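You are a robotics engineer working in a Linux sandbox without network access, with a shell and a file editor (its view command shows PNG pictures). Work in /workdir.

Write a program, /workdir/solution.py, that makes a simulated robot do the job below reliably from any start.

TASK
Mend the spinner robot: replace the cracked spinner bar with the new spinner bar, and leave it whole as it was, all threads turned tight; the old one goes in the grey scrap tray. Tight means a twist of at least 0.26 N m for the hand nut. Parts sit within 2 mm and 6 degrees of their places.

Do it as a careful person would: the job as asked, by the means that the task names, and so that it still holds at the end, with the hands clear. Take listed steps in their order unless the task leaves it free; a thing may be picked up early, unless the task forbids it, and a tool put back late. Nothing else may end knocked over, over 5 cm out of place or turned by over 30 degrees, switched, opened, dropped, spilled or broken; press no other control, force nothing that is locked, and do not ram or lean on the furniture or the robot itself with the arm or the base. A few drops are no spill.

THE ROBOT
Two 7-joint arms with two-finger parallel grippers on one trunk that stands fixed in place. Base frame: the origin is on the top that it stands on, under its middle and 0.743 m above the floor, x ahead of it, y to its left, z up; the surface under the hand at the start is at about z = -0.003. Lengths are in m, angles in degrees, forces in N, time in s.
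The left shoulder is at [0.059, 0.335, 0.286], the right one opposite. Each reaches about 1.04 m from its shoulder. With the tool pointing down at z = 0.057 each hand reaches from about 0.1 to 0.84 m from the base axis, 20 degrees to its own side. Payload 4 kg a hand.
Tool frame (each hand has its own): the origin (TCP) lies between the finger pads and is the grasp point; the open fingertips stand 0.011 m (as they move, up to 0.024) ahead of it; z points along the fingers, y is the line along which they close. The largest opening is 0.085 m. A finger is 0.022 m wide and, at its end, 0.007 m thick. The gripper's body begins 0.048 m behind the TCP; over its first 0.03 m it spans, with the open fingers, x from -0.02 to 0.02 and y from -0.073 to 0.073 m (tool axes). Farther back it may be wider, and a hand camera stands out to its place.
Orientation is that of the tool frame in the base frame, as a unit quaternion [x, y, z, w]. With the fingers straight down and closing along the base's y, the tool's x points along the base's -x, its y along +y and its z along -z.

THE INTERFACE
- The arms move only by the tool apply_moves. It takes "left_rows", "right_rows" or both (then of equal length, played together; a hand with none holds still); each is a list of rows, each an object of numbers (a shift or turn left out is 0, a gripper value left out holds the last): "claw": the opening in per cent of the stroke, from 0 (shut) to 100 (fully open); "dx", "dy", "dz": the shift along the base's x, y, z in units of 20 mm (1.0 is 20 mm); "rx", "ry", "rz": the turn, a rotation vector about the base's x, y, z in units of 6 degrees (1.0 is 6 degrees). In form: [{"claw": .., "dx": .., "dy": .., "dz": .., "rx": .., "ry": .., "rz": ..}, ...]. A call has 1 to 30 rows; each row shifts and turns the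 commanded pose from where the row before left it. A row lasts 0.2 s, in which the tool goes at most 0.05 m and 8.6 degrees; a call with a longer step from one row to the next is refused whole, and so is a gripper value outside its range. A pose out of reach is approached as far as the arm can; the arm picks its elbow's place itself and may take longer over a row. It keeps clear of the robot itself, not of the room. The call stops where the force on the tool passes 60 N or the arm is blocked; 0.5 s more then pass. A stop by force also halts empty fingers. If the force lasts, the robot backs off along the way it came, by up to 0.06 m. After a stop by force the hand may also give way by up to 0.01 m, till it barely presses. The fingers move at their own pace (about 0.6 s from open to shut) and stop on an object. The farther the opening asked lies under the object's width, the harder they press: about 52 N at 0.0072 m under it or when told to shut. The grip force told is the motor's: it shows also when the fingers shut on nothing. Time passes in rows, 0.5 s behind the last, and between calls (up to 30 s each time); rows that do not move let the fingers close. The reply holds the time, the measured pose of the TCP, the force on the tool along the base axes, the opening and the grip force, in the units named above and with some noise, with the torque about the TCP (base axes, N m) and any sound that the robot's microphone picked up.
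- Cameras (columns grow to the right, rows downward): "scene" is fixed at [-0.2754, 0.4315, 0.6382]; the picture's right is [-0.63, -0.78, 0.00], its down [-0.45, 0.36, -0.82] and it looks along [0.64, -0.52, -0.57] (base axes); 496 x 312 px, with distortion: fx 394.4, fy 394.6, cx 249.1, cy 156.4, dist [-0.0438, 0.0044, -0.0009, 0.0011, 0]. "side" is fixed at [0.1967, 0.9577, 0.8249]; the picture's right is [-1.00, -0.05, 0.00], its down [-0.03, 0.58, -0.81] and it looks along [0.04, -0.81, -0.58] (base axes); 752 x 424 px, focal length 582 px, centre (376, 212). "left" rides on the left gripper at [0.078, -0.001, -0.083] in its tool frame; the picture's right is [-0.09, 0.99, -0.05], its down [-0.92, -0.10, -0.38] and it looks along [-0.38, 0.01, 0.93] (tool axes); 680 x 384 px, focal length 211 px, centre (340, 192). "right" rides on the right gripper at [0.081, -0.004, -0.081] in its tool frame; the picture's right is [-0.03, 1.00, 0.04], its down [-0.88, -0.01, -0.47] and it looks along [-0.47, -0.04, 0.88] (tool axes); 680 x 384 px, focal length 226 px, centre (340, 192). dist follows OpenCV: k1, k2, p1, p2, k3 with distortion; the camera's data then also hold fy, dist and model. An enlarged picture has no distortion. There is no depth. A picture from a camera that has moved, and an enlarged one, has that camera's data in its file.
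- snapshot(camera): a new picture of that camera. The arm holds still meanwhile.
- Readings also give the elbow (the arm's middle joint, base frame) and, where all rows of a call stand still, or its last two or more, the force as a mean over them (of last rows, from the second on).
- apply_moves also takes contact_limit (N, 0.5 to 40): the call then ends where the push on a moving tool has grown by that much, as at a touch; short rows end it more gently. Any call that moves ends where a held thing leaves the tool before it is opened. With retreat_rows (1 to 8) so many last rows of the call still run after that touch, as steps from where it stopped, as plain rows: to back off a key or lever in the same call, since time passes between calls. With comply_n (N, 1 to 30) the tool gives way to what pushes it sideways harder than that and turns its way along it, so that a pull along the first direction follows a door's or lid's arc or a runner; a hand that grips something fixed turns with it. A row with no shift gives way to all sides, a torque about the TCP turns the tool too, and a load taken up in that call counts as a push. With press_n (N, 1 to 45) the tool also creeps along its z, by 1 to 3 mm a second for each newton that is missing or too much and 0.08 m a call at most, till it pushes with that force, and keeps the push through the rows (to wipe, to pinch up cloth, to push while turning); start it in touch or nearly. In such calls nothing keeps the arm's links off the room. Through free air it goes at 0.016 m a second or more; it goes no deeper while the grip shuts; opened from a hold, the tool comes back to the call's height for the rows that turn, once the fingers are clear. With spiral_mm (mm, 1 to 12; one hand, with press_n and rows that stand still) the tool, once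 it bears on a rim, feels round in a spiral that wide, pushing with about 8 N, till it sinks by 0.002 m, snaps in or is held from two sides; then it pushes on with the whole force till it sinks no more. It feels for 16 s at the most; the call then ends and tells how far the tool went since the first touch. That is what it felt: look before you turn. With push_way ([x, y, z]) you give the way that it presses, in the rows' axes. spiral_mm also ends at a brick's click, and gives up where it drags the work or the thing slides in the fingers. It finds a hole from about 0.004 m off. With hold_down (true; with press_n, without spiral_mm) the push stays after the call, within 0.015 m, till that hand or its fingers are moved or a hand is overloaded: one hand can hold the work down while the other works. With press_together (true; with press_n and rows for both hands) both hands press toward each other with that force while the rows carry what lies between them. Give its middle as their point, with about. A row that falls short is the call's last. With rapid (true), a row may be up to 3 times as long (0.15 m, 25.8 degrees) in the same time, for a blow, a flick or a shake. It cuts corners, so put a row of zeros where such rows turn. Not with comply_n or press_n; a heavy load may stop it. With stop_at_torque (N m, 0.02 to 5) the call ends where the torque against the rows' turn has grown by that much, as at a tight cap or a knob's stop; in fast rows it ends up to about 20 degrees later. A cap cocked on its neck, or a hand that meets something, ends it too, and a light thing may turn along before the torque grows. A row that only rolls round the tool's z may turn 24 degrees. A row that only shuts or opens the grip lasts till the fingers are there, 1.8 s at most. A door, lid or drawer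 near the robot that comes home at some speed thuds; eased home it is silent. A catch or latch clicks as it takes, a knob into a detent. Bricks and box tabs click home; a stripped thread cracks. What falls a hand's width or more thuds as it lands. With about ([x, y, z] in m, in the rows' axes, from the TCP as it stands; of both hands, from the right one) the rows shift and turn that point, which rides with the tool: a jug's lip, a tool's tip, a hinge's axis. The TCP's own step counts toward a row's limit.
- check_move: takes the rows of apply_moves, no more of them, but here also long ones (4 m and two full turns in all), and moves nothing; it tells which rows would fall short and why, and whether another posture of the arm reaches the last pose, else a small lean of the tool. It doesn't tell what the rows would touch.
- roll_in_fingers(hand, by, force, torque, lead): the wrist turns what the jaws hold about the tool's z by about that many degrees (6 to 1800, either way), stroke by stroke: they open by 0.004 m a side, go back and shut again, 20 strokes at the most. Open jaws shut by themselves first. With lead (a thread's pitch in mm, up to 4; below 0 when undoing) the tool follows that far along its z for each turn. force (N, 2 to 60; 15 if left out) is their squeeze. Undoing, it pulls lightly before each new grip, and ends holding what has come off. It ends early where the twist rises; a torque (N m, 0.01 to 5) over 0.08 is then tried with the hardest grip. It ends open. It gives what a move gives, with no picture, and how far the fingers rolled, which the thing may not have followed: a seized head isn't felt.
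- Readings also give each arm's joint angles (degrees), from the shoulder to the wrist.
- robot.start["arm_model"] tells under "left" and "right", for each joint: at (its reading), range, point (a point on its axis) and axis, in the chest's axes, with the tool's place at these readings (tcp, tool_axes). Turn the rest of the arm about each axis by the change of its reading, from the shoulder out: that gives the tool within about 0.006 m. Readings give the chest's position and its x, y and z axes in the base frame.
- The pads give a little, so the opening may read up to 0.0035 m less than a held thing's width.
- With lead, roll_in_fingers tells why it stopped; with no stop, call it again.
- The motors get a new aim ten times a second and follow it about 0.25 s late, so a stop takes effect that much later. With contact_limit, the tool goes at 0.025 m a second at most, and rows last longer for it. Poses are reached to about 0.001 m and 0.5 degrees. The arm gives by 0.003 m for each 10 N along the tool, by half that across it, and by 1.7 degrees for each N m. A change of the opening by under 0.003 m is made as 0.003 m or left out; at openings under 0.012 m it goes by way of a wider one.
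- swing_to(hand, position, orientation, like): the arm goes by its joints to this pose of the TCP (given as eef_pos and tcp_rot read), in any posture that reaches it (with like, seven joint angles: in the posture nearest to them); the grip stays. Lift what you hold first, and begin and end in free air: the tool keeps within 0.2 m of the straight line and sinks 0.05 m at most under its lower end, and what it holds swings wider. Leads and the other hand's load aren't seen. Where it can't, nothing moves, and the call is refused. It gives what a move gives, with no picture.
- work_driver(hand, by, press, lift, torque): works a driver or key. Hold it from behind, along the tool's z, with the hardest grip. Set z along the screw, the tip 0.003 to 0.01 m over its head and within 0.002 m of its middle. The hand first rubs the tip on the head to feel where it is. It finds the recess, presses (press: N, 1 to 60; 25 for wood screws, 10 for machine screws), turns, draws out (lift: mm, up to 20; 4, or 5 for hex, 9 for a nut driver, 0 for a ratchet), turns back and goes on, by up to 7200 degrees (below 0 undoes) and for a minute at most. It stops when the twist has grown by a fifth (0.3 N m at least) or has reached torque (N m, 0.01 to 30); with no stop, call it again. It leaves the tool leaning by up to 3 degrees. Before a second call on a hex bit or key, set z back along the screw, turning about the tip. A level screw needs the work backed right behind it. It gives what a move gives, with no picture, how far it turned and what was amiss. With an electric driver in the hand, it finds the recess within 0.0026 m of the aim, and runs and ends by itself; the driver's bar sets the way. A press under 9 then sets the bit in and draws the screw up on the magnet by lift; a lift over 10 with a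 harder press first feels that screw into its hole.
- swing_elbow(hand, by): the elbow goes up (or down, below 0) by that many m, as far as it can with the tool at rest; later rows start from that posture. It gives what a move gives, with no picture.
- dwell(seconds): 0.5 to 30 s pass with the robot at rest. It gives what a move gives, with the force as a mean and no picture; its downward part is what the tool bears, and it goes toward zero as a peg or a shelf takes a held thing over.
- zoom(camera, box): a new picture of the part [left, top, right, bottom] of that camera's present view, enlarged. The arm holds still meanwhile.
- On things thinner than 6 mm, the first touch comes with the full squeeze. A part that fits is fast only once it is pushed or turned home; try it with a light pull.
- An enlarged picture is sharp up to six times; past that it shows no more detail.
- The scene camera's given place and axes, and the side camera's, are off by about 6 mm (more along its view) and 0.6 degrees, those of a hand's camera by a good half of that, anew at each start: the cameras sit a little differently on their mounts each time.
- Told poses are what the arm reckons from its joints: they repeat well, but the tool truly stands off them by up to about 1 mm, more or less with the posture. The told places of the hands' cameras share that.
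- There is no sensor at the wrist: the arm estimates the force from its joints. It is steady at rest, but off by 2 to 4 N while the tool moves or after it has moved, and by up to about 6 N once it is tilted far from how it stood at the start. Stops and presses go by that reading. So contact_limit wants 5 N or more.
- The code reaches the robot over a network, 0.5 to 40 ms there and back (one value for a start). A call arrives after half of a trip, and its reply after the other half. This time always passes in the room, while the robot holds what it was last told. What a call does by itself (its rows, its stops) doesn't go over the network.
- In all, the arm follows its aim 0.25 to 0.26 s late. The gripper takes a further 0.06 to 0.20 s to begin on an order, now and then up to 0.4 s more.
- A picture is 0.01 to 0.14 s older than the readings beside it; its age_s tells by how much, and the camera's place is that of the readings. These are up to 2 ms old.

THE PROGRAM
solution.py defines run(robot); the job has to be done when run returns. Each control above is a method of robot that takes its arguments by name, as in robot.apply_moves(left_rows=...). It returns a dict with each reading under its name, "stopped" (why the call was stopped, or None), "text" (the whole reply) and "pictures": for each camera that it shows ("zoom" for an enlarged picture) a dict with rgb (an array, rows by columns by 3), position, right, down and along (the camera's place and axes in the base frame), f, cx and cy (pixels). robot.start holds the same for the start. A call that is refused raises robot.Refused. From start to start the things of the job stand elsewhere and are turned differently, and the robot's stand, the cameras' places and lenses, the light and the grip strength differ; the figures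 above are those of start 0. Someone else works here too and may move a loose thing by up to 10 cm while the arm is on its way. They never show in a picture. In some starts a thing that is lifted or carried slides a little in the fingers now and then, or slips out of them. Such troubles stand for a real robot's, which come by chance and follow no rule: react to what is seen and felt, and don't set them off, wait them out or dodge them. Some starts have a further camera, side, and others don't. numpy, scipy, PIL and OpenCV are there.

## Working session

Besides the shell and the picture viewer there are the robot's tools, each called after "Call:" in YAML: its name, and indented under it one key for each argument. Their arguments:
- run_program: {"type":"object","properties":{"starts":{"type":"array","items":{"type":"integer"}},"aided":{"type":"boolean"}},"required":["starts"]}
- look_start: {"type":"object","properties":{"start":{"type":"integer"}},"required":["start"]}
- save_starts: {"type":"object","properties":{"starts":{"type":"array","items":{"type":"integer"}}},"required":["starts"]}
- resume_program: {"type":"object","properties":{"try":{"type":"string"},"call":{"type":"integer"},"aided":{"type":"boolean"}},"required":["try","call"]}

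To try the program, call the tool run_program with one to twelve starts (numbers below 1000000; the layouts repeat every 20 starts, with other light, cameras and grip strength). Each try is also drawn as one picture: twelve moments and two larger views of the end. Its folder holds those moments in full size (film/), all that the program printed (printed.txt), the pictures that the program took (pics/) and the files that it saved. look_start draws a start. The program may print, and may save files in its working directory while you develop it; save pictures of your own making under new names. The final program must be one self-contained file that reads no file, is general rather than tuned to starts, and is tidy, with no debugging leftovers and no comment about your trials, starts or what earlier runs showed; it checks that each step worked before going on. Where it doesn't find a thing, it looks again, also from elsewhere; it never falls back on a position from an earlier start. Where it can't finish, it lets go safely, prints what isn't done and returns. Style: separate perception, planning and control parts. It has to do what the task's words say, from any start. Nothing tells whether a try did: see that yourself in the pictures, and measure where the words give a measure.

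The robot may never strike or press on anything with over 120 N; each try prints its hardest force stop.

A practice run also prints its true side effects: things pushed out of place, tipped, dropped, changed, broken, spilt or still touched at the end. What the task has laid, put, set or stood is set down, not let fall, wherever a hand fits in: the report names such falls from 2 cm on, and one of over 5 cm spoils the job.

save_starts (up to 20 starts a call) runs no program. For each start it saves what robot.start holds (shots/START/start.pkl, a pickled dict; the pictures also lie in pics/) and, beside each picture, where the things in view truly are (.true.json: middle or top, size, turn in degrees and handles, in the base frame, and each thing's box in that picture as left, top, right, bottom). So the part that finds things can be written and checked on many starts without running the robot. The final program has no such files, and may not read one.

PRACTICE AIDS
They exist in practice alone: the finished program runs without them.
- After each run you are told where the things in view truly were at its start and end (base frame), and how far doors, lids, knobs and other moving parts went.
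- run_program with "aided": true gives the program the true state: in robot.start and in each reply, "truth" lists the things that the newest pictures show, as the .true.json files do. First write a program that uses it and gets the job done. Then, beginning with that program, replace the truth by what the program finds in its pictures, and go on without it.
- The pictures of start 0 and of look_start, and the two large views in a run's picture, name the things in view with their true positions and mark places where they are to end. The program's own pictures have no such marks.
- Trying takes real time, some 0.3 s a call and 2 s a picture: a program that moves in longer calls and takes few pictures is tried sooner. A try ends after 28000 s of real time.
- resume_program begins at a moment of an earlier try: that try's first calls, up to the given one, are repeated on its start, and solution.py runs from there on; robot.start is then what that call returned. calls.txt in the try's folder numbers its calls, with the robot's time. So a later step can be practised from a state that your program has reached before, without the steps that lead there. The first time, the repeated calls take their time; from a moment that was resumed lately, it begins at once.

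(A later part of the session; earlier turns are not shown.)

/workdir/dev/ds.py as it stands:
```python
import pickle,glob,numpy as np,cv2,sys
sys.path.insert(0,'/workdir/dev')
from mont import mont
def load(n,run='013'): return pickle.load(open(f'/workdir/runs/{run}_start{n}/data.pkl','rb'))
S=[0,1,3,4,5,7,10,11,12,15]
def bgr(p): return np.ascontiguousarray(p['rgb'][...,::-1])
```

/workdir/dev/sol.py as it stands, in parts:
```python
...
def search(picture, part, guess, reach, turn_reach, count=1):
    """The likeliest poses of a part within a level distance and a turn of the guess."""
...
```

```bash
cd /workdir && cat src/30_perception* src/35_perception2* dev/hook.py dev/lg.sh dev/ed.py dev/tq.py
```

```text
# ======================================================================================
# Perception
# ======================================================================================

# How a camera sits off its told place, as in Pose.nudged.
NO_CAMERA_ERROR = np.zeros(6)
CAMERA_ERROR_SPREAD = np.array([3.0, 3.0, 6.0, 0.3, 0.3, 0.3])


class Camera:
    """A pinhole camera with x to the picture's right, y down and z along the view."""

    def __init__(self, pose, focal, centre):
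        self.pose, self.focal, self.centre = pose, focal, centre

    def corrected(self, error):
        return Camera(self.pose.nudged(error), self.focal, self.centre)

    def project(self, points):
        seen = self.pose.inverse @ points
        return self.centre + self.focal * seen[..., :2] / np.maximum(seen[..., 2:], MM)

    def on_plane(self, pixels, z):
        slopes = (pixels - self.centre) / self.focal
        rays = slopes @ self.pose.axes[:, :2].T + self.pose.axes[:, 2]
        return self.pose.position + rays * (z - self.pose.z) / np.minimum(rays[..., 2:], -1e-3)


class Picture:
    def __init__(self, data, camera_error):
        axes = Rotation.from_matrix(np.c_[data["right"], data["down"], data["along"]]).as_matrix()
        centre = np.array([data["cx"], data["cy"]]) - 0.5
        self.told_camera = Camera(Pose(data["position"], axes), data["f"], centre)
        self.camera = self.told_camera.corrected(camera_error)
        rgb = cv2.GaussianBlur(np.asarray(data["rgb"], np.float32), (0, 0), 0.8)
        self.rgb = rgb / np.float32(max(np.percentile(rgb.max(axis=2), 85), 1))

    def shows(self, pixels):
        return np.all((pixels > 2) & (pixels < np.array(self.rgb.shape[1::-1]) - 3), axis=-1)

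    def sample(self, pixels):
        return cv2.remap(self.rgb, pixels.astype(np.float32), None, cv2.INTER_LINEAR,
                         borderMode=cv2.BORDER_REPLICATE)

    def visible_edges(self, part, pose):
        """The part's edge samples that face the camera and fall within the picture."""
        eye = pose.inverse @ self.camera.pose.position
        facing = np.einsum("efk,ek->ef", part.edges[:, 2:], eye - part.edges[:, 0]).max(axis=1) > 0
        return part.edges[facing & self.shows(self.camera.project(pose @ part.edges[:, 0]))]


class TopView:
    """A picture laid onto a level square round a point; rows run along x, columns along y."""

    def __init__(self, picture, centre, half_size, cell):
        self.cell, self.middle = cell, int(np.ceil(half_size / cell))
        steps = np.arange(-self.middle, self.middle + 1) * cell
        self.points = centre + np.stack(np.meshgrid(steps, steps, 0.0, indexing="ij"), axis=-1)[:, :, 0]
        pixels = picture.camera.project(self.points)
        self.rgb, self.valid = picture.sample(pixels), picture.shows(pixels)

    @cached_property
    def edge_field(self):
        """Complex numbers: the size (up to 1) tells how clear an edge is, the phase twice its normal's angle."""
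        across_x, across_y = np.gradient(cv2.GaussianBlur(self.rgb, (0, 0), 1.0), axis=(0, 1))
        field = ((across_x + 1j * across_y) ** 2).sum(axis=2)
        return self.valid * field / (abs(field) + 0.04 * np.sqrt(abs(field)) + 1e-9)

    def depth_inside(self, mask):
        return ndimage.distance_transform_edt(mask) * self.cell

    def regions(self, mask, least_area):
        labels, _ = ndimage.label(mask & self.valid)
        areas = np.bincount(labels.ravel())[1:] * self.cell ** 2
        return [labels == index + 1 for index in np.argsort(-areas) if areas[index] >= least_area]


# ---- The chassis, by the screws in its deck -------------------------------------------

def spot_chassis(picture, deck_z):
    """Roughly where a purple bar lies over a teal deck, or None."""
    view = TopView(picture, picture.camera.pose.at_height(deck_z).position, 0.6, 2 * MM)
    purple, teal = (ndimage.uniform_filter((colour.mask(view.rgb) & view.valid).astype(float), 45)
                    for colour in (PURPLE, TEAL))
    score = ndimage.gaussian_filter(np.minimum(purple, 0.3) * teal, 8)
    return view.points.reshape(-1, 3)[score.argmax()] if score.max() > 0.02 else None


def screw_heads(picture, deck_z):
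    """The pixels of the small round islands in teal."""
    tealness = picture.rgb @ (-1.0, 0.6, 0.4) / (picture.rgb.max(axis=2) + 0.02)
    deck = tealness[TEAL.mask(picture.rgb)]
    labels, _ = ndimage.label(tealness < 0.5 * np.median(np.append(deck, 0.3)))
    heads = []
    for index, box in enumerate(ndimage.find_objects(labels), 1):
        pixels = (np.argwhere(labels[box] == index) + [side.start for side in box])[:, ::-1]
        if 12 <= len(pixels) <= 2000 and picture.shows(pixels).all():
            spread = np.linalg.eigvalsh(np.cov(picture.camera.on_plane(pixels, deck_z)[:, :2].T))
            narrow, wide = 4 * np.sqrt(abs(spread))
            if 3.5 * MM < narrow and wide < min(7.5 * MM, 1.35 * narrow):
                heads.append(pixels.mean(axis=0))
    return np.reshape(heads, (-1, 2))


def match_screws(picture, guess, scale, size_tolerance):
    """Pair screw heads with the deck's pattern: (chassis pose, pixels, screw numbers), or None."""
    pixels = screw_heads(picture, guess.z)
    points = picture.camera.on_plane(pixels, guess.z)
    near = length(points - guess.position) < 0.2
    pixels, seen, pattern = pixels[near], points[near] @ (1, 1j, 0), DECK_SCREWS @ (1, 1j, 0) * scale
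    best, best_rank = None, -np.inf
    for (a, b), (i, j) in product(combinations(seen, 2), permutations(pattern, 2)):
        turn = (b - a) / (j - i)
        if abs(abs(turn) - 1) > size_tolerance:
            continue
        misses = abs(seen[:, None] - (a + (pattern - i) * turn))
        hits = misses.min(axis=1) < 1.2 * MM
        numbers = misses.argmin(axis=1)[hits]
        turn = np.vdot(pattern[numbers] - pattern[numbers].mean(), seen[hits])
        origin = np.mean(seen[hits] - pattern[numbers] * turn / abs(turn))
        pose = Pose.level((origin.real, origin.imag, guess.z), np.angle(turn, deg=True))
        rank = hits.sum() - length(pose.position - guess.position) - abs(wrap(pose.yaw - guess.yaw)) / 360
        if rank > best_rank:
            best, best_rank = (pose, pixels[hits], numbers), rank
    return best


def calibrate(sightings, guess):
    """Fit the camera's error and the chassis' pose and scale to screws seen from several sides.

    A sighting is (camera as told, pixels, screw numbers). Also gives the misfit in pixels.
    """
    def unpack(values):
        return values[:6], guess.nudged([*values[6:9], 0, 0, values[9]]), 1 + values[10] / 100

    def misses(values):
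        error, pose, scale = unpack(values)
        return np.concatenate([camera.corrected(error).project(pose @ (DECK_SCREWS[numbers] * scale)) - pixels
                               for camera, pixels, numbers in sightings]).ravel()

    values = least_squares(lambda values: np.r_[misses(values) / 0.4, values[:6] / CAMERA_ERROR_SPREAD],
                           np.zeros(11), loss="soft_l1", f_scale=2.0).x
    return *unpack(values), float(np.median(abs(misses(values))))


# ---- Parts, by their edges ------------------------------------------------------------

def search(picture, part, guess, reach, turn_reach, count=1):
    """The likeliest poses of a part within a level distance and a turn of the guess."""
    cell = max(0.35 * MM, part.radius / 90, reach / 130)
    centre = guess @ (UP * part.height)
    view = TopView(picture, centre, reach + part.radius + 2 * part.height, cell)
    coloured = (part.colour.mask(view.rgb) & view.valid).astype(np.float32)
    span = int(reach / cell)

    def flattened(points):
        return (picture.camera.on_plane(picture.camera.project(points), centre[2]) - centre)[:, :2]

    def mean_over(image, points, weights):
        corners = np.round(flattened(points) / cell).astype(int) + view.middle - span
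        corners = np.clip(corners, 0, 2 * (view.middle - span))
        return sum(weight * image[row:row + 2 * span + 1, column:column + 2 * span + 1]
                   for (row, column), weight in zip(corners, weights)).real / len(points)

    turn_reach = min(turn_reach, part.symmetry / 2)
    turn_steps = int(np.ceil(np.radians(turn_reach) * part.radius / (3 * cell)))
    poses = [Pose(guess.position, rotation(UP * turn) @ guess.axes)
             for turn in np.linspace(-turn_reach, turn_reach, 2 * turn_steps + 1)]
    scores = []
    for pose in poses:
        edges = picture.visible_edges(part, pose)
        if len(edges) < 20:
            return []
        tangents = flattened(pose @ (edges[:, 0] + MM * edges[:, 1])) - flattened(pose @ edges[:, 0])
        phases = -np.exp(-2j * np.arctan2(tangents[:, 1], tangents[:, 0]))
        scores.append(mean_over(view.edge_field, pose @ edges[:, 0], phases)
                      * (0.5 + mean_over(coloured, pose @ part.coloured, np.ones(len(part.coloured)))))
    best, best_turn = np.max(scores, axis=0), np.argmax(scores, axis=0)
    peaks = np.argwhere((best == ndimage.maximum_filter(best, 15)) & (best > 0.1))
    peaks = sorted(map(tuple, peaks), key=lambda peak: -best[peak])[:count]
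    return [poses[best_turn[peak]].shifted(np.array([peak[0] - span, peak[1] - span, 0]) * cell) for peak in peaks]


def match_edges(picture, part, pose, reach):
    """Look across each visible edge for a step in colour.

    Gives the edge points, the pixels of the steps, the edges' normals scaled from pixels
    to metres at the part, and whether each step is a clear one.
    """
    edges = picture.visible_edges(part, pose)
    pixels = picture.camera.project(pose @ edges[:, 0])
    tangents = picture.camera.project(pose @ (edges[:, 0] + MM * edges[:, 1])) - pixels
    normals = tangents[:, ::-1] * (1, -1) / length(tangents)[:, None]
    pixel_size = (picture.camera.pose.inverse @ pose.position)[2] / picture.camera.focal
    half = max(3, int(np.ceil(reach / pixel_size)))
    offsets = np.arange(-4 * half - 4, 4 * half + 5) / 4
    profiles = picture.sample(pixels[:, None] + offsets[:, None] * normals[:, None])
    steps, offsets = length(profiles[:, 8:] - profiles[:, :-8]), offsets[4:-4]
    peaks = steps * (steps == ndimage.maximum_filter1d(steps, 9, axis=1, mode="constant", cval=np.inf))
    chosen = np.argmax(peaks / (peaks + 0.1) * np.exp(-(offsets / half) ** 2), axis=1)
    clear = peaks[np.arange(len(edges)), chosen] > 0.035
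    return edges[:, 0], pixels + offsets[chosen, None] * normals, normals * pixel_size, clear


def fit(pictures, part, guess, freedom, reaches=(2 * MM, 1.2 * MM, 0.8 * MM)):
    """Refine a pose on the edges in some pictures: (pose, the share of its edges that is borne out).

    `freedom` tells how far the guess may be off in the part's own axes, as in Pose.nudged.
    """
    def misses(change, matches):
        pose = guess.nudged(change * freedom)
        return np.concatenate([((picture.camera.project(pose @ points) - pixels) * normals).sum(axis=1)[clear]
                               for picture, (points, pixels, normals, clear) in zip(pictures, matches)])

    change = np.zeros(6)
    for reach in reaches:
        pose = guess.nudged(change * freedom)
        if any(len(picture.visible_edges(part, pose)) < 20 for picture in pictures):
            return guess, 0.0
        matches = [match_edges(picture, part, pose, reach) for picture in pictures]

        def cost(change):
            scaled = misses(change, matches) / (reach / 4)
            return np.r_[np.sign(scaled) * np.sqrt(np.log1p(scaled ** 2)) / 3, change]

        change = least_squares(cost, change).x
    borne_out = np.sum(abs(misses(change, matches)) < reaches[-1] / 2)
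    return guess.nudged(change * freedom), borne_out / sum(len(match[0]) for match in matches)


# ---- The board and the tray -----------------------------------------------------------

def wood_mask(view):
    """The cells that are warmer in colour than the bench round the board."""
    red, green, blue = cv2.split(view.rgb)
    warmth = np.clip((0.7 * red + 0.3 * green - blue) / (view.rgb.max(axis=2) + 0.05), 0, 0.5)
    levels = np.uint8(warmth * 500)
    lit = view.valid & (view.rgb.max(axis=2) > 0.4)
    limit, _ = cv2.threshold(levels[lit], 0, 1, cv2.THRESH_OTSU)
    return lit & (levels > limit) & (green > blue)


def enclosing_rectangle(points):
    """(pose with x along the longer side, length, width) of the least rectangle round level points."""
    corners = cv2.boxPoints(cv2.minAreaRect(np.float32(points[:, :2] / MM))) * MM
    short, long = sorted((corners[1] - corners[0], corners[2] - corners[1]), key=length)
    return Pose.level((*corners.mean(axis=0), points[0, 2]), bearing(long)), length(long), length(short)


def bare_wood(picture, centre):
    """Points on the board round `centre` that have room for a small part."""
    view = TopView(picture, centre, 0.35, 2 * MM)
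    roomy = view.depth_inside(ndimage.binary_closing(wood_mask(view))) > 0.033
    return view.points[::6, ::6][roomy[::6, ::6]]


def is_bare(picture, spot):
    """Whether nothing lies on the board round a spot."""
    view = TopView(picture, spot, 0.028, 0.5 * MM)
    return np.mean(abs(view.edge_field[length(view.points - spot) < 0.028]) > 0.4) < 0.01


def find_tray(picture, centre):
    """The most rectangular dull, dark patch of the tray's size round a point on the board, or None."""
    view = TopView(picture, centre + UP * TRAY_HEIGHT, 0.5, 2 * MM)
    dull = ~wood_mask(view) & Colour(saturation=(0.0, 0.4)).mask(view.rgb) & view.valid
    brightness, best, best_fill = view.rgb.max(axis=2), None, 0.88
    for level in np.arange(0.35, 0.9, 0.05):
        dark = ndimage.binary_fill_holes(ndimage.binary_closing(dull & (brightness < level)))
        core = view.depth_inside(dark) > 0.014
        for region in view.regions(view.depth_inside(~core) <= 0.014, 0.01):
            pose, long, wide = enclosing_rectangle(view.points[region])
            fill = region.sum() * view.cell ** 2 / ((long + view.cell) * (wide + view.cell))
            if 0.16 < long < 0.26 and 0.07 < wide < 0.12 and fill > best_fill:
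                best, best_fill = scrap_tray(pose.at_height(centre[2]), long, wide), fill
    return best



# ---------------------------------------------------------------- development hook
import pickle, sys, traceback
np.set_printoptions(precision=1, suppress=True, linewidth=200)
_LOG, _PICS, _FITS, _STATE = [], [], [], {'n': 0, 'job': None}
def _ps(p): return f'{p.position*1000} y{p.yaw:.1f} l{p.lean[:2]}'
def _log(*a): _LOG.append(f"[{_STATE['n']} t{_STATE.get('t',0):.0f}] " + ' '.join(map(str, a)))
def _who():
    f = sys._getframe(2); out = []
    while f:
        if f.f_code.co_name[0] not in '_<' and f.f_code.co_name != 'run' and f.f_globals is globals(): out.append(f.f_code.co_name)
        f = f.f_back
    return '<'.join(out[:4])
_call = Arm.call
def _call2(self, control, **a):
    r = _call(self, control, **a); _STATE['n'] += 1; _STATE['t'] = r.get('t', _STATE.get('t', 0))
    if control in ('zoom', 'snapshot'):
        d = dict(list(r['pictures'].values())[0]); d['rgb'] = cv2.imencode('.png', d['rgb'])[1]; j = _STATE['job']
        _PICS.append(dict(d, n=_STATE['n'], arm=self.name, truth=r.get('truth'), hand=(self.hand.position, self.hand.axes), error=self.camera_error, who=_who(),
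                          chassis=j.chassis and (j.chassis.position, j.chassis.axes), scale=j.scale))
    else:
        _log('   ', self.name[0], _who(), _ps(self.hand), 'F', self.reading('contact_force'), 'Tz', self.reading('ft_torque')[2], 'gap', self.gap, 'J', np.round(self.reading('joint angles')).astype(int), (r['stopped'] or '')[:150], r.get('heard') or '')
    return r
Arm.call = _call2
_fit = fit
def fit(pictures, part, guess, freedom, **k):
    pose, sup = _fit(pictures, part, guess, freedom, **k)
    _FITS.append(dict(pics=[len(_PICS) - len(pictures) + i for i in range(len(pictures))], part=part.name, guess=(guess.position, guess.axes), pose=(pose.position, pose.axes), support=sup, who=_who(), freedom=freedom))
    _log('fit', _who(), part.name, _ps(pose), 'sup %.2f' % sup); return pose, sup
def _wrap(name):
    f = getattr(Repair, name)
    def _g(self, *a, **k):
        _STATE['job'] = self; before = self.in_hand; held = self.held
        try: r = f(self, *a, **k)
        except Exception as e: _log('EXC', name, repr(e)); raise
        if name == 'sight_chassis': _log('chassis', r, _ps(self.chassis))
        elif name == 'measure_held': _log('held', self.held.name, _ps(before), '->', _ps(self.in_hand))
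        elif name == 'sight_nut': _log('nut', _ps(r))
        elif name == 'check_seated': _log('seated', a[0].name, _ps(self.seat_of(a[0]).inverse @ a[0].pose))
        elif name == 'put_on_shaft': _log('put', held.name, _ps(self.seat_of(held).inverse @ held.pose))
        elif name == 'calibrate_camera': _log('cal', r, self.arm.camera_error, _ps(self.chassis), round(self.scale, 4))
        else: _log('done', name)
        return r
    _g.__name__ = name; _g.__doc__ = f.__doc__; setattr(Repair, name, _g)
for _n in list(vars(Repair)):
    if _n in ('survey', 'sight_chassis', 'measure_held', 'sight_nut', 'check_seated', 'put_on_shaft', 'calibrate_camera', 'scrap_old_bar') or _n.startswith(('remove_', 'fit_')): _wrap(_n)
_run = run
def run(robot):
    try: _run(robot)
    finally:
        open('log.txt', 'w').write('\n'.join(_LOG) + '\n'); pickle.dump((_PICS, _FITS), open('data.pkl', 'wb'))
#!/bin/bash
# lg.sh run from to [grep]
awk -v a=$2 -v b=$3 '{n=substr($1,2)+0; if(n>=a&&n<=b)print}' /workdir/runs/$1/log.txt | grep -E "${4:-.}" | sed -E 's/J \[[^]]*\]//; s/play<//; s/stopped in row ([0-9]+) \((left|right) hand\):/STOP\1/; s/the force on the tool changed by as much.*/touch/; s/ +/ /g' | cut -c1-${W:-170}
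def sub(p,*pairs):
    p='/workdir/'+p; s=open(p).read()
    for a,b in pairs:
        assert s.count(a)==1,(s.count(a),a)
        s=s.replace(a,b)
    open(p,'w').write(s)
import re,sys
for run in sys.argv[1:]:
    print('==',run); out=[]
    for l in open(f'/workdir/runs/{run}/log.txt'):
        if 'tighten_nut' in l and ' F [' in l:
            n=l.split()[0][1:]; tz=re.search(r'Tz (\S+)',l)[1]; gap=float(re.search(r'gap (\S+) J',l)[1])*1000; F=re.search(r' F \[([^\]]*)\]',l)[1].split(', ')
            if 'grip' in l: out.append(f'\n [{n}] grip {gap:.1f}:'); g0=gap
            elif 'press<' in l: out.append(f'press {F[2]} {tz} |')
            elif 'release' in l or 'turn_back' in l: out.append(f'(open {tz})')
            else: out.append(tz+(f'g{gap:.1f}' if abs(gap-g0)>0.5 else ''))
        elif re.search(r'\] (EXC|seated nut|fit .*check_seated.* nut)',l): out.append('\n   '+re.sub(' +',' ',l.strip())[:130])
    print(*out)
```

```bash
cd /workdir && cat dev/x2.py; cat dev/vz.py; cat dev/stats.py; ls runs | tail -30; python3 dev/tq.py 018_start0 018_start3 018_start7 018_start5 018_start9 018_start2 | cut -c1-400 | head -70
```

```text
def run(robot):
    job = Repair(robot); job.survey(); job.remove_cap(); arm, nut = job.arm, job.nut
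    job.sight_nut(+1); job.stroke(20, FIRM_PRESS); job.sight_nut(+1); job.stroke(180, LIGHT_PRESS); job.sight_nut(0)
    out = {k: [0, []] for k in 'ABCD'}
    try:
        for lap in range(5):
            for v in 'ABCD':
                job.sight_nut(0); before = job.chassis; w = nut.width
                if v == 'C': arm.move(arm.hand @ Pose((0, 0, 0), rotation((0, 0, 30)))); w = w * 1.13
                if v == 'D': arm.move(arm.hand.shifted(-UP * 0.007))
                jumps = []
                for i in range(7):
                    p = arm.hand.position
                    arm.set_gap(w - 3 * MM if v == 'B' else 0); j1 = length(arm.hand.position - p); p = arm.hand.position; g = arm.gap
                    t = 8 if i % 2 else -8
                    arm.play(turn_rows(t) + [claw_row(w + 0.02)]); j2 = length(arm.hand.position - p)
                    out[v][0] += 1
                    if max(j1, j2) > 2 * MM or abs(g - w) > 2 * MM:
                        jumps.append((round(j1 * 1000, 1), round(j2 * 1000, 1), g)); break
                arm.set_gap(STROKE); arm.move(arm.hand.at_height(job.chassis.z + 0.11)); job.sight_chassis()
                d = before.inverse @ job.chassis
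                if length(d.position) > 3 * MM or abs(d.yaw) > 4 or jumps: out[v][1].append(f'{length(d.position) * 1000:.0f}mm {d.yaw:.0f}deg {np.array(jumps)}')
    except Failure as e: print(e)
    print(out)
import sys; sys.path.insert(0,'/workdir/dev')
from ds import *
from sol import *
import json
np.set_printoptions(precision=2,suppress=True,linewidth=200)
def raw(run,k):
    j=json.load(open(f'/workdir/runs/{run}/pics/{k:03d}_zoom.json')); j['rgb']=cv2.imread(f'/workdir/runs/{run}/pics/{k:03d}_zoom.png')[...,::-1]; return j
def overlay(pic,part,pose,crop=True,W=660,reach=0.8*MM):
    im=np.clip(pic.rgb[...,::-1]**0.7*200,0,255).astype(np.uint8)
    pts,px,nm,clear=match_edges(pic,part,pose,reach); u=pic.camera.project(pose@pts)
    c=(u.max(0)+u.min(0))/2; h=(u.max(0)-u.min(0)).max()*0.62; k=W/2/h
    M=np.array([[k,0,W/2-k*c[0]],[0,k,W/2-k*c[1]]]); im=cv2.warpAffine(im,M,(W,W),flags=cv2.INTER_CUBIC)
    for a,b,cl in zip(u,px,clear):
        cv2.circle(im,tuple(np.round((M@[*a,1])*16).astype(int)),24,(0,255,0),-1,cv2.LINE_AA,4)
        if cl: cv2.circle(im,tuple(np.round((M@[*b,1])*16).astype(int)),14,(255,0,255),-1,cv2.LINE_AA,4)
    return im
def ps(p): return f'{p.position*1000} yaw {p.yaw:.1f} tilt {p.tilt:.1f}'
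import pickle
def data(run):
    P,F=pickle.load(open(f'/workdir/runs/{run}/data.pkl','rb'))
    for d in P: d['rgb']=cv2.imdecode(d['rgb'],1)
    return P,F
def pic(d): return Picture(d,d['error'])
def screwview(d):
    p=pic(d); ch=Pose(*d['chassis']); im=d['rgb'][...,::-1].copy()
    for u in p.camera.project(ch@(DECK_SCREWS*d['scale'])): cv2.circle(im,tuple(np.int32(u)),12,(0,255,0),1)
    for u in screw_heads(p,ch.z): cv2.circle(im,tuple(np.int32(u)),3,(0,0,255),-1)
    cv2.putText(im,str(d['n']),(5,20),0,0.7,(0,0,255),2)
    return im
def sheet(ims,cols,path='/tmp/a.png',w=None):
    if w: ims=[cv2.resize(i,(w,int(w*i.shape[0]/i.shape[1])),interpolation=cv2.INTER_AREA) for i in ims]
    H=max(i.shape[0] for i in ims); W=max(i.shape[1] for i in ims); rows=-(-len(ims)//cols)
    o=np.zeros((H*rows,W*cols,3),np.uint8)
    for k,i in enumerate(ims): o[k//cols*H:k//cols*H+i.shape[0],k%cols*W:k%cols*W+i.shape[1]]=i
    cv2.imwrite(path,o)
import re,sys,glob,collections,numpy as np
np.set_printoptions(precision=2,suppress=True,linewidth=200)
S=collections.defaultdict(list)
for pre in sys.argv[1:]:
  for f in sorted(glob.glob(f'/workdir/runs/{pre}_*/log.txt')):
    prev=None
    for l in open(f):
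        m=re.match(r'\[(\d+) t\d+\] fit (\w+)<(\w+)\S* (.*?) \[.*sup (\S+)',l)
        if m:
            k=('sup',m[1]+('/'+m[3] if m[1]=='measure' else ''),m[4])
            if prev==(m[1],k): pass
            k=('sup',m[2]+('/'+m[3] if m[2]=='measure' else ''),m[4])
            if prev==(m[1],k): S[k][-1]=max(S[k][-1],float(m[5]))
            else: S[k].append(float(m[5]))
            prev=(m[1],k)
        m=re.match(r'\[\d+ t\d+\] (put|seated) (.*?) \[([^\]]*)\]',l)
        if m:
            v=np.array(m[3].split(),float); S[(m[1],'xy',m[2])].append(np.hypot(*v[:2])); S[(m[1],'z',m[2])].append(v[2])
        m=re.match(r'\[\d+ t\d+\] held (.*?) \[([^\]]*)\].*-> \[([^\]]*)\] y(\S+) l\[([^\]]*)\]',l)
        if m:
            S[('held','shift',m[1])].append(np.linalg.norm(np.array(m[2].split(),float)-np.array(m[3].split(),float))); S[('held','tilt',m[1])].append(np.hypot(*np.array(m[5].split(),float)))
for k in sorted(S): print(*k,len(S[k]),np.percentile(S[k],[0,10,50,90,100]))
015_start19
015_start2
015_start4
015_start6
015_start7
016_start0
016_start2
016_start7
017_start0
017_start11
017_start3
017_start5
017_start7
017_start9
018_start0
018_start2
018_start3
018_start5
018_start7
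018_start9
019_start0
020_start0
021_start0
021_start1
021_start12
021_start2
021_start4
021_start5
021_start6
021_start8
== 018_start0

 [399] grip 31.6: press 36.2 0.06 | 0.18 0.07 0.12 0.17 0.04 0.11 0.05 0.04 -0.05 -0.03 0.08 0.1 0.07 0.08 0.03 0.08 0.07 -0.05 (open 0.03) (open 0.07) 
 [421] grip 31.6: press 33.7 0.03 | 0.07 0.07 0.0 0.07 0.06 0.17 0.42 0.69 (open 0.02) (open 0.0) 
   [435 t686] fit measure<check_seated<fit_nut<attempt nut [371.7 6.5 80.5] y-21.2 l[-0. 0.] sup 0.99 
   [438 t688] fit measure<check_seated<fit_nut<attempt nut [371.8 6.4 79.5] y-21.2 l[-0.7 -0.2] sup 0.90 
   [439 t688] seated nut [ 1. -0.2 1.1] y19.6 l[-0.4 -0.6]
== 018_start3

 [375] grip 32.3: press 34.7 -0.05 | 0.1 -0.08 0.0 0.05 0.14 0.1 0.09 0.09 0.08 0.09 0.17 0.04 -0.01 -0.03 0.08 0.18 0.15 0.06 (open 0.15) (open 0.19) 
 [397] grip 32.3: press 32.2 0.16 | 0.16 0.13 0.14 0.37 0.53 0.75 (open -0.13) (open -0.14) 
   [409 t637] fit measure<check_seated<fit_nut<attempt nut [314.7 -55.5 83.6] y-66.7 l[ 0. -0.] sup 0.96 
   [412 t639] fit measure<check_seated<fit_nut<attempt nut [314.7 -55.6 82.5] y-66.7 l[-0.8 -0.3] sup 0.92 
   [413 t639] seated nut [ 1.4 -0. 0.2] y1.7 l[ 0. -0.9]
== 018_start7

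 [341] grip 31.6: press 41.4 0.08 | 0.18 0.08 -0.03 -0.03 0.07 0.0 -0.08 -0.02 0.03 0.02 -0.05 0.05 0.05 0.08 0.14 0.0 0.02 0.05 (open 0.02) (open 0.07) 
 [363] grip 31.6: press 38.0 0.05 | 0.06 0.04 0.05 0.16 -0.04 -0.08 0.01 0.02 0.19 -0.06 0.0 0.09 0.04 0.03 0.07 0.03 0.13 0.0 (open -0.04) 
 [384] grip 31.6: press 41.2 -0.02 | 0.05 -0.03 0.02 0.31 0.35 0.61 (open 0.03) (open -0.05) 
   [396 t592] fit measure<check_seated<fit_nut<attempt nut [361.1 139.6 81.9] y-90.2 l[-0. -0.2] sup 0.92 
   [399 t594] fit measure<check_seated<fit_nut<attempt nut [361.3 139.7 81.5] y-90.3 l[ 0.1 -0.7] sup 0.89 
   [400 t594] seated nut [ 0.5 -0.1 0.8] y1.7 l[0.7 0.1]
== 018_start5

   [100 t183] EXC remove_nut Failure('the fingers did not close on the nut') 
 [411] grip 31.7: press 37.2 -0.22 | -0.02 -0.18 -0.04 -0.06 -0.02 -0.01 -0.02 -0.19 -0.04 -0.21 -0.15 -0.06 -0.24 -0.06 -0.14 -0.18 -0.06 -0.21 (open -0.12) (open -0.12) 
 [433] grip 31.7: press 36.5 -0.21 | -0.06 -0.17 -0.07 -0.07 -0.11 -0.14 -0.13 -0.23 -0.17 -0.24 -0.11 -0.05 -0.05 -0.18 -0.24 -0.06 -0.14 -0.08 (open -0.37) 
 [454] grip 35.2: press 40.9 -0.36 | -0.11 -0.13 -0.04g34.4 -0.26g34.4 0.03g34.4 -0.06g34.4 -0.14g34.4 -0.25g34.4 -0.04g34.4 -0.13g34.4 -0.18g34.4 -0.03g34.4 -0.11g34.4 -0.16g34.4 0.06g33.3 0.19g32.0 0.43g32.0 (open -0.07) (open -0.19) 
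   [477 t728] fit measure<check_seated<fit_nut<attempt nut [282.6 7.6 81.3] y-89.7 l[-0. 0.] sup 0.61 
   [480 t730] fit measure<check_seated<fit_nut<attempt nut [284.2 7.8 78.3] y-82.3 l[0.4 0.6] sup 0.91 
   [481 t730] EXC check_seated Failure('the nut is not in its seat') 
   [481 t730] EXC fit_nut Failure('the nut is not in its seat') 
 [492] grip 32.0: press 39.7 -0.17 | 0.65 0.3 0.66 0.44 0.35 0.23 0.73 0.76 0.39 0.34 0.44 0.69 0.46 0.48 0.48 1.15 (open -0.17) (open -0.18) 
   [514 t764] fit measure<check_seated<fit_nut<attempt nut [284.1 7.1 79. ] y-121.6 l[-0.2 0.2] sup 0.95 
   [517 t766] fit measure<check_seated<fit_nut<attempt nut [283.9 7.3 78.3] y-121.5 l[0. 0.9] sup 0.91 
   [518 t766] seated nut [ 1.2 -0.1 0.9] y-25.0 l[-0.9 -0.1]
== 018_start9

   [257 t431] EXC put_on_shaft Failure('the right arm was stopped: stopped in row 5 (right hand): the held thing left the tool; the c 
   [257 t431] EXC fit_new_bar Failure('the right arm was stopped: stopped in row 5 (right hand): the held thing left the tool; the co 
 [407] grip 32.7: press 33.6 0.14 | 0.2 0.15 0.13 0.26 0.12 0.19 0.09 0.13 0.13 0.17 0.2 0.24 0.13 0.15 0.09 0.2 0.15 0.09 (open 0.18) 
 [428] grip 32.7: press 34.2 0.18 | 0.11 0.07 0.11 0.16 0.11 0.14 0.16 0.1 0.04 0.04 0.06 0.14 0.05 0.12 0.09 0.12 0.11 0.06 (open 0.0) (open 0.07) 
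 [450] grip 32.7: press 32.4 0.05 | 0.16 0.18 0.17 0.12 0.41 0.4 0.39 0.71 (open 0.07) (open 0.06) 
   [464 t728] fit measure<check_seated<fit_nut<attempt nut [378.8 -4.9 76.6] y-104.0 l[-0.1 -0. ] sup 0.95 
   [467 t730] fit measure<check_seated<fit_nut<attempt nut [378.8 -5. 76.1] y-104.0 l[-0.9 -0. ] sup 0.91 
   [468 t730] EXC check_seated Failure('the nut is not in its seat') 
   [468 t730] EXC fit_nut Failure('the nut is not in its seat') 
 [479] grip 32.7: press 27.1 -0.26 | 0.57 -0.1 0.74 (open 0.12) (open -0.13) 
   [488 t752] fit measure<check_seated<fit_nut<attempt nut [380.4 -5.4 76.8] y-73.3 l[-0.2 -0.2] sup 0.95 
   [491 t754] fit measure<check_seated<fit_nut<attempt nut [380.4 -5.6 76.6] y-73.2 l[-0.9 -0.4] sup 0.91 
   [492 t754] seated nut [ 0.6 1.4 -0.3] y20.0 l[ 0.5 -0.9] 
   [502 t765] EXC fit_cap Failure('the fingers did not close on the cap')
== 018_start2

   [304 t482] EXC fit_nut Failure('the fingers did not close on the nut') 
 [414] grip 31.2: press 36.5 -0.1 | 0.01 0.01 0.01 -0.12 -0.04 -0.02 0.0 0.02 -0.18 0.03 -0.08 -0.11 -0.09 -0.06 -0.13 -0.18 -0.05 -0.03 (open -0.19) 
 [435] grip 31.2: press 35.8 -0.15 | -0.19 -0.18 -0.15 -0.09 -0.14 0.0 0.03 -0.04 -0.06 -0.02 -0.03 -0.02 0.13 0.36 0.54 (open -0.31) (open -0.24) 
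   [456 t718] fit measure<check_seated<fit_nut<attempt nut [341.3 33.7 77. ] y-63.7 l[0. 0.2] sup 0.99 
   [459 t720] fit measure<check_seated<fit_nut<attempt nut [341.2 33.7 76.2] y-63.7 l[-0.1 0.8] sup 0.92 
   [460 t720] EXC check_seated Failure('the nut is not in its seat') 
   [460 t720] EXC fit_nut Failure('the nut is not in its seat') 
 [471] grip 31.2: press 36.7 -0.21 | 0.7 0.9 1.12 0.92 0.87 0.98 0.83 1.04 0.73 0.91 1.05 1.18 0.94 1.23 1.23 1.12 0.97 1.39 (open -0.17) 
 [492] grip 31.7: press 36.5 0.04 | 1.1 0.94 0.94 1.06 1.31 0.93 1.07 1.09 1.1 1.0 0.84 1.09g32.4 1.14g32.4 1.17g32.4 0.87g32.4 0.76g32.4 1.19g32.9 0.86g33.1 (open -0.08) (open -0.05) 
 [514] grip 33.1: press 36.4 0.19 | 1.22 0.99 1.08 1.13g33.6 0.9g34.1 0.96g34.1 0.97g34.1 0.91g35.5 0.45g35.5 0.36g34.8 -0.19g32.4 0.58g30.7 0.66g30.7 0.52g30.7 0.15g30.7 0.36g30.7 0.72g30.7 0.47g31.2 (open -0.17) (open -0.14) 
 [536] grip 31.2: press 36.9 -0.14 | 1.15 0.96 1.28 0.94 0.9 1.44 1.12g31.9 1.22g31.9 1.25g32.9 1.02g33.1 1.04g33.1 1.1g33.6 1.17g33.6 1.16g34.1 0.85g34.8 0.34g29.5 0.27g24.7 -0.12g0.0 (open -0.17) (open -0.27) 
 [558] grip 0.0: 
   [558 t820] EXC fit_nut Failure('the fingers did not close on the nut') 
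   [579 t854] EXC fit_nut Failure('the fingers did not close on the nut')
```

```bash
cd /workdir && cat > dev/gaps.py <<'E'
import re,sys,glob,collections,numpy as np
np.set_printoptions(precision=1,suppress=True,linewidth=200)
for pre in sys.argv[1:]:
  for f in sorted(glob.glob(f'/workdir/runs/{pre}_*/log.txt')):
    s=None; G=collections.defaultdict(list)
    for l in open(f):
        if '] cal True' in l and s is None: s=float(l.split()[-1])
        m=re.search(r' [lr] (\S+) .* gap (\S+) J',l)
        if m and s and re.search(r'(^play<|set_gap<)grip<|set_gap$',m[1]):
            g=float(m[2])*1000/s
            if g<40: G[m[1].split('<')[-1]].append(round(g*2)/2)
    print(f.split('/')[-2],s,{k:dict(collections.Counter(v)) for k,v in G.items()})
E
python3 dev/gaps.py 018 021 | cut -c1-420
```

```text
018_start0 0.999 {'pull_cap': {17.0: 1}, 'stroke': {31.5: 27, 32.0: 1, 35.0: 1}, 'grip_on_shaft': {31.5: 1, 28.0: 1, 31.0: 1}, 'fetch': {31.0: 1, 27.0: 1, 31.5: 1, 17.0: 1}, 'tighten_nut': {31.5: 2}}
018_start2 0.9778 {'pull_cap': {17.0: 1}, 'stroke': {32.0: 30, 7.5: 1}, 'grip_on_shaft': {32.0: 1, 29.0: 1, 31.0: 1}, 'fetch': {30.5: 1, 28.5: 1, 0.0: 1, 32.0: 1}, 'tighten_nut': {32.0: 4, 32.5: 1, 34.0: 1, 0.0: 1}}
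018_start3 1.0204 {'pull_cap': {17.0: 1}, 'stroke': {31.5: 29}, 'grip_on_shaft': {31.5: 1, 27.0: 1, 31.0: 1}, 'fetch': {31.0: 1, 26.5: 1, 31.5: 1, 17.0: 1}, 'tighten_nut': {31.5: 2}}
018_start5 1.002 {'pull_cap': {17.5: 1}, 'stroke': {31.5: 16, 32.0: 11, 36.0: 1, 34.5: 1, 35.0: 1}, 'grip_on_shaft': {32.0: 1, 28.5: 1, 31.0: 1}, 'fetch': {30.5: 1, 28.5: 1, 31.5: 1, 17.5: 1}, 'tighten_nut': {31.5: 2, 35.0: 1, 32.0: 1}}
018_start7 0.9996 {'pull_cap': {17.5: 1}, 'stroke': {31.5: 22}, 'grip_on_shaft': {31.5: 1, 29.0: 1, 30.5: 1}, 'fetch': {30.5: 1, 29.0: 1, 31.5: 1, 17.5: 1}, 'tighten_nut': {31.5: 3}}
018_start9 1.0356 {'pull_cap': {17.5: 1}, 'stroke': {31.5: 23, 32.5: 2, 32.0: 3, 33.5: 1}, 'grip_on_shaft': {31.5: 1, 29.0: 1, 31.0: 1}, 'fetch': {31.0: 2, 29.0: 1, 31.5: 1, 0.0: 1, 17.0: 1}, 'tighten_nut': {31.5: 4}}
021_start0 0.9977 {'pull_cap': {17.0: 1}, 'stroke': {31.5: 2}, 'set_gap': {31.5: 44, 32.0: 44, 32.5: 8, 36.5: 34, 33.5: 1}}
021_start1 1.0354 {'pull_cap': {17.5: 1}, 'stroke': {32.0: 2}, 'set_gap': {32.0: 85, 36.5: 35, 31.5: 16}}
021_start12 0.9961 {'pull_cap': {17.0: 1}, 'stroke': {31.5: 2}, 'set_gap': {31.5: 101, 36.5: 35, 32.0: 4}}
021_start2 0.9763 {'pull_cap': {17.0: 1}, 'stroke': {32.0: 2}, 'set_gap': {32.0: 84, 32.5: 11, 37.0: 20, 36.5: 15, 31.5: 10}}
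021_start4 1.0363 {'pull_cap': {17.0: 1}, 'stroke': {31.5: 2}, 'set_gap': {31.5: 102, 32.0: 2, 36.5: 35}}
021_start5 1.0029 {'pull_cap': {17.0: 1}, 'stroke': {31.5: 2}, 'set_gap': {31.5: 32, 32.0: 62, 32.5: 9, 33.0: 2, 36.5: 35}}
021_start6 1.024 {'pull_cap': {17.5: 1}, 'stroke': {31.5: 2}, 'set_gap': {31.5: 58, 32.5: 9, 32.0: 32, 37.0: 31, 36.0: 4, 33.0: 1}}
021_start8 1.0065 {'pull_cap': {17.0: 1}, 'stroke': {31.5: 2}, 'set_gap': {31.5: 72, 31.0: 16, 32.5: 17, 36.5: 30}}
```

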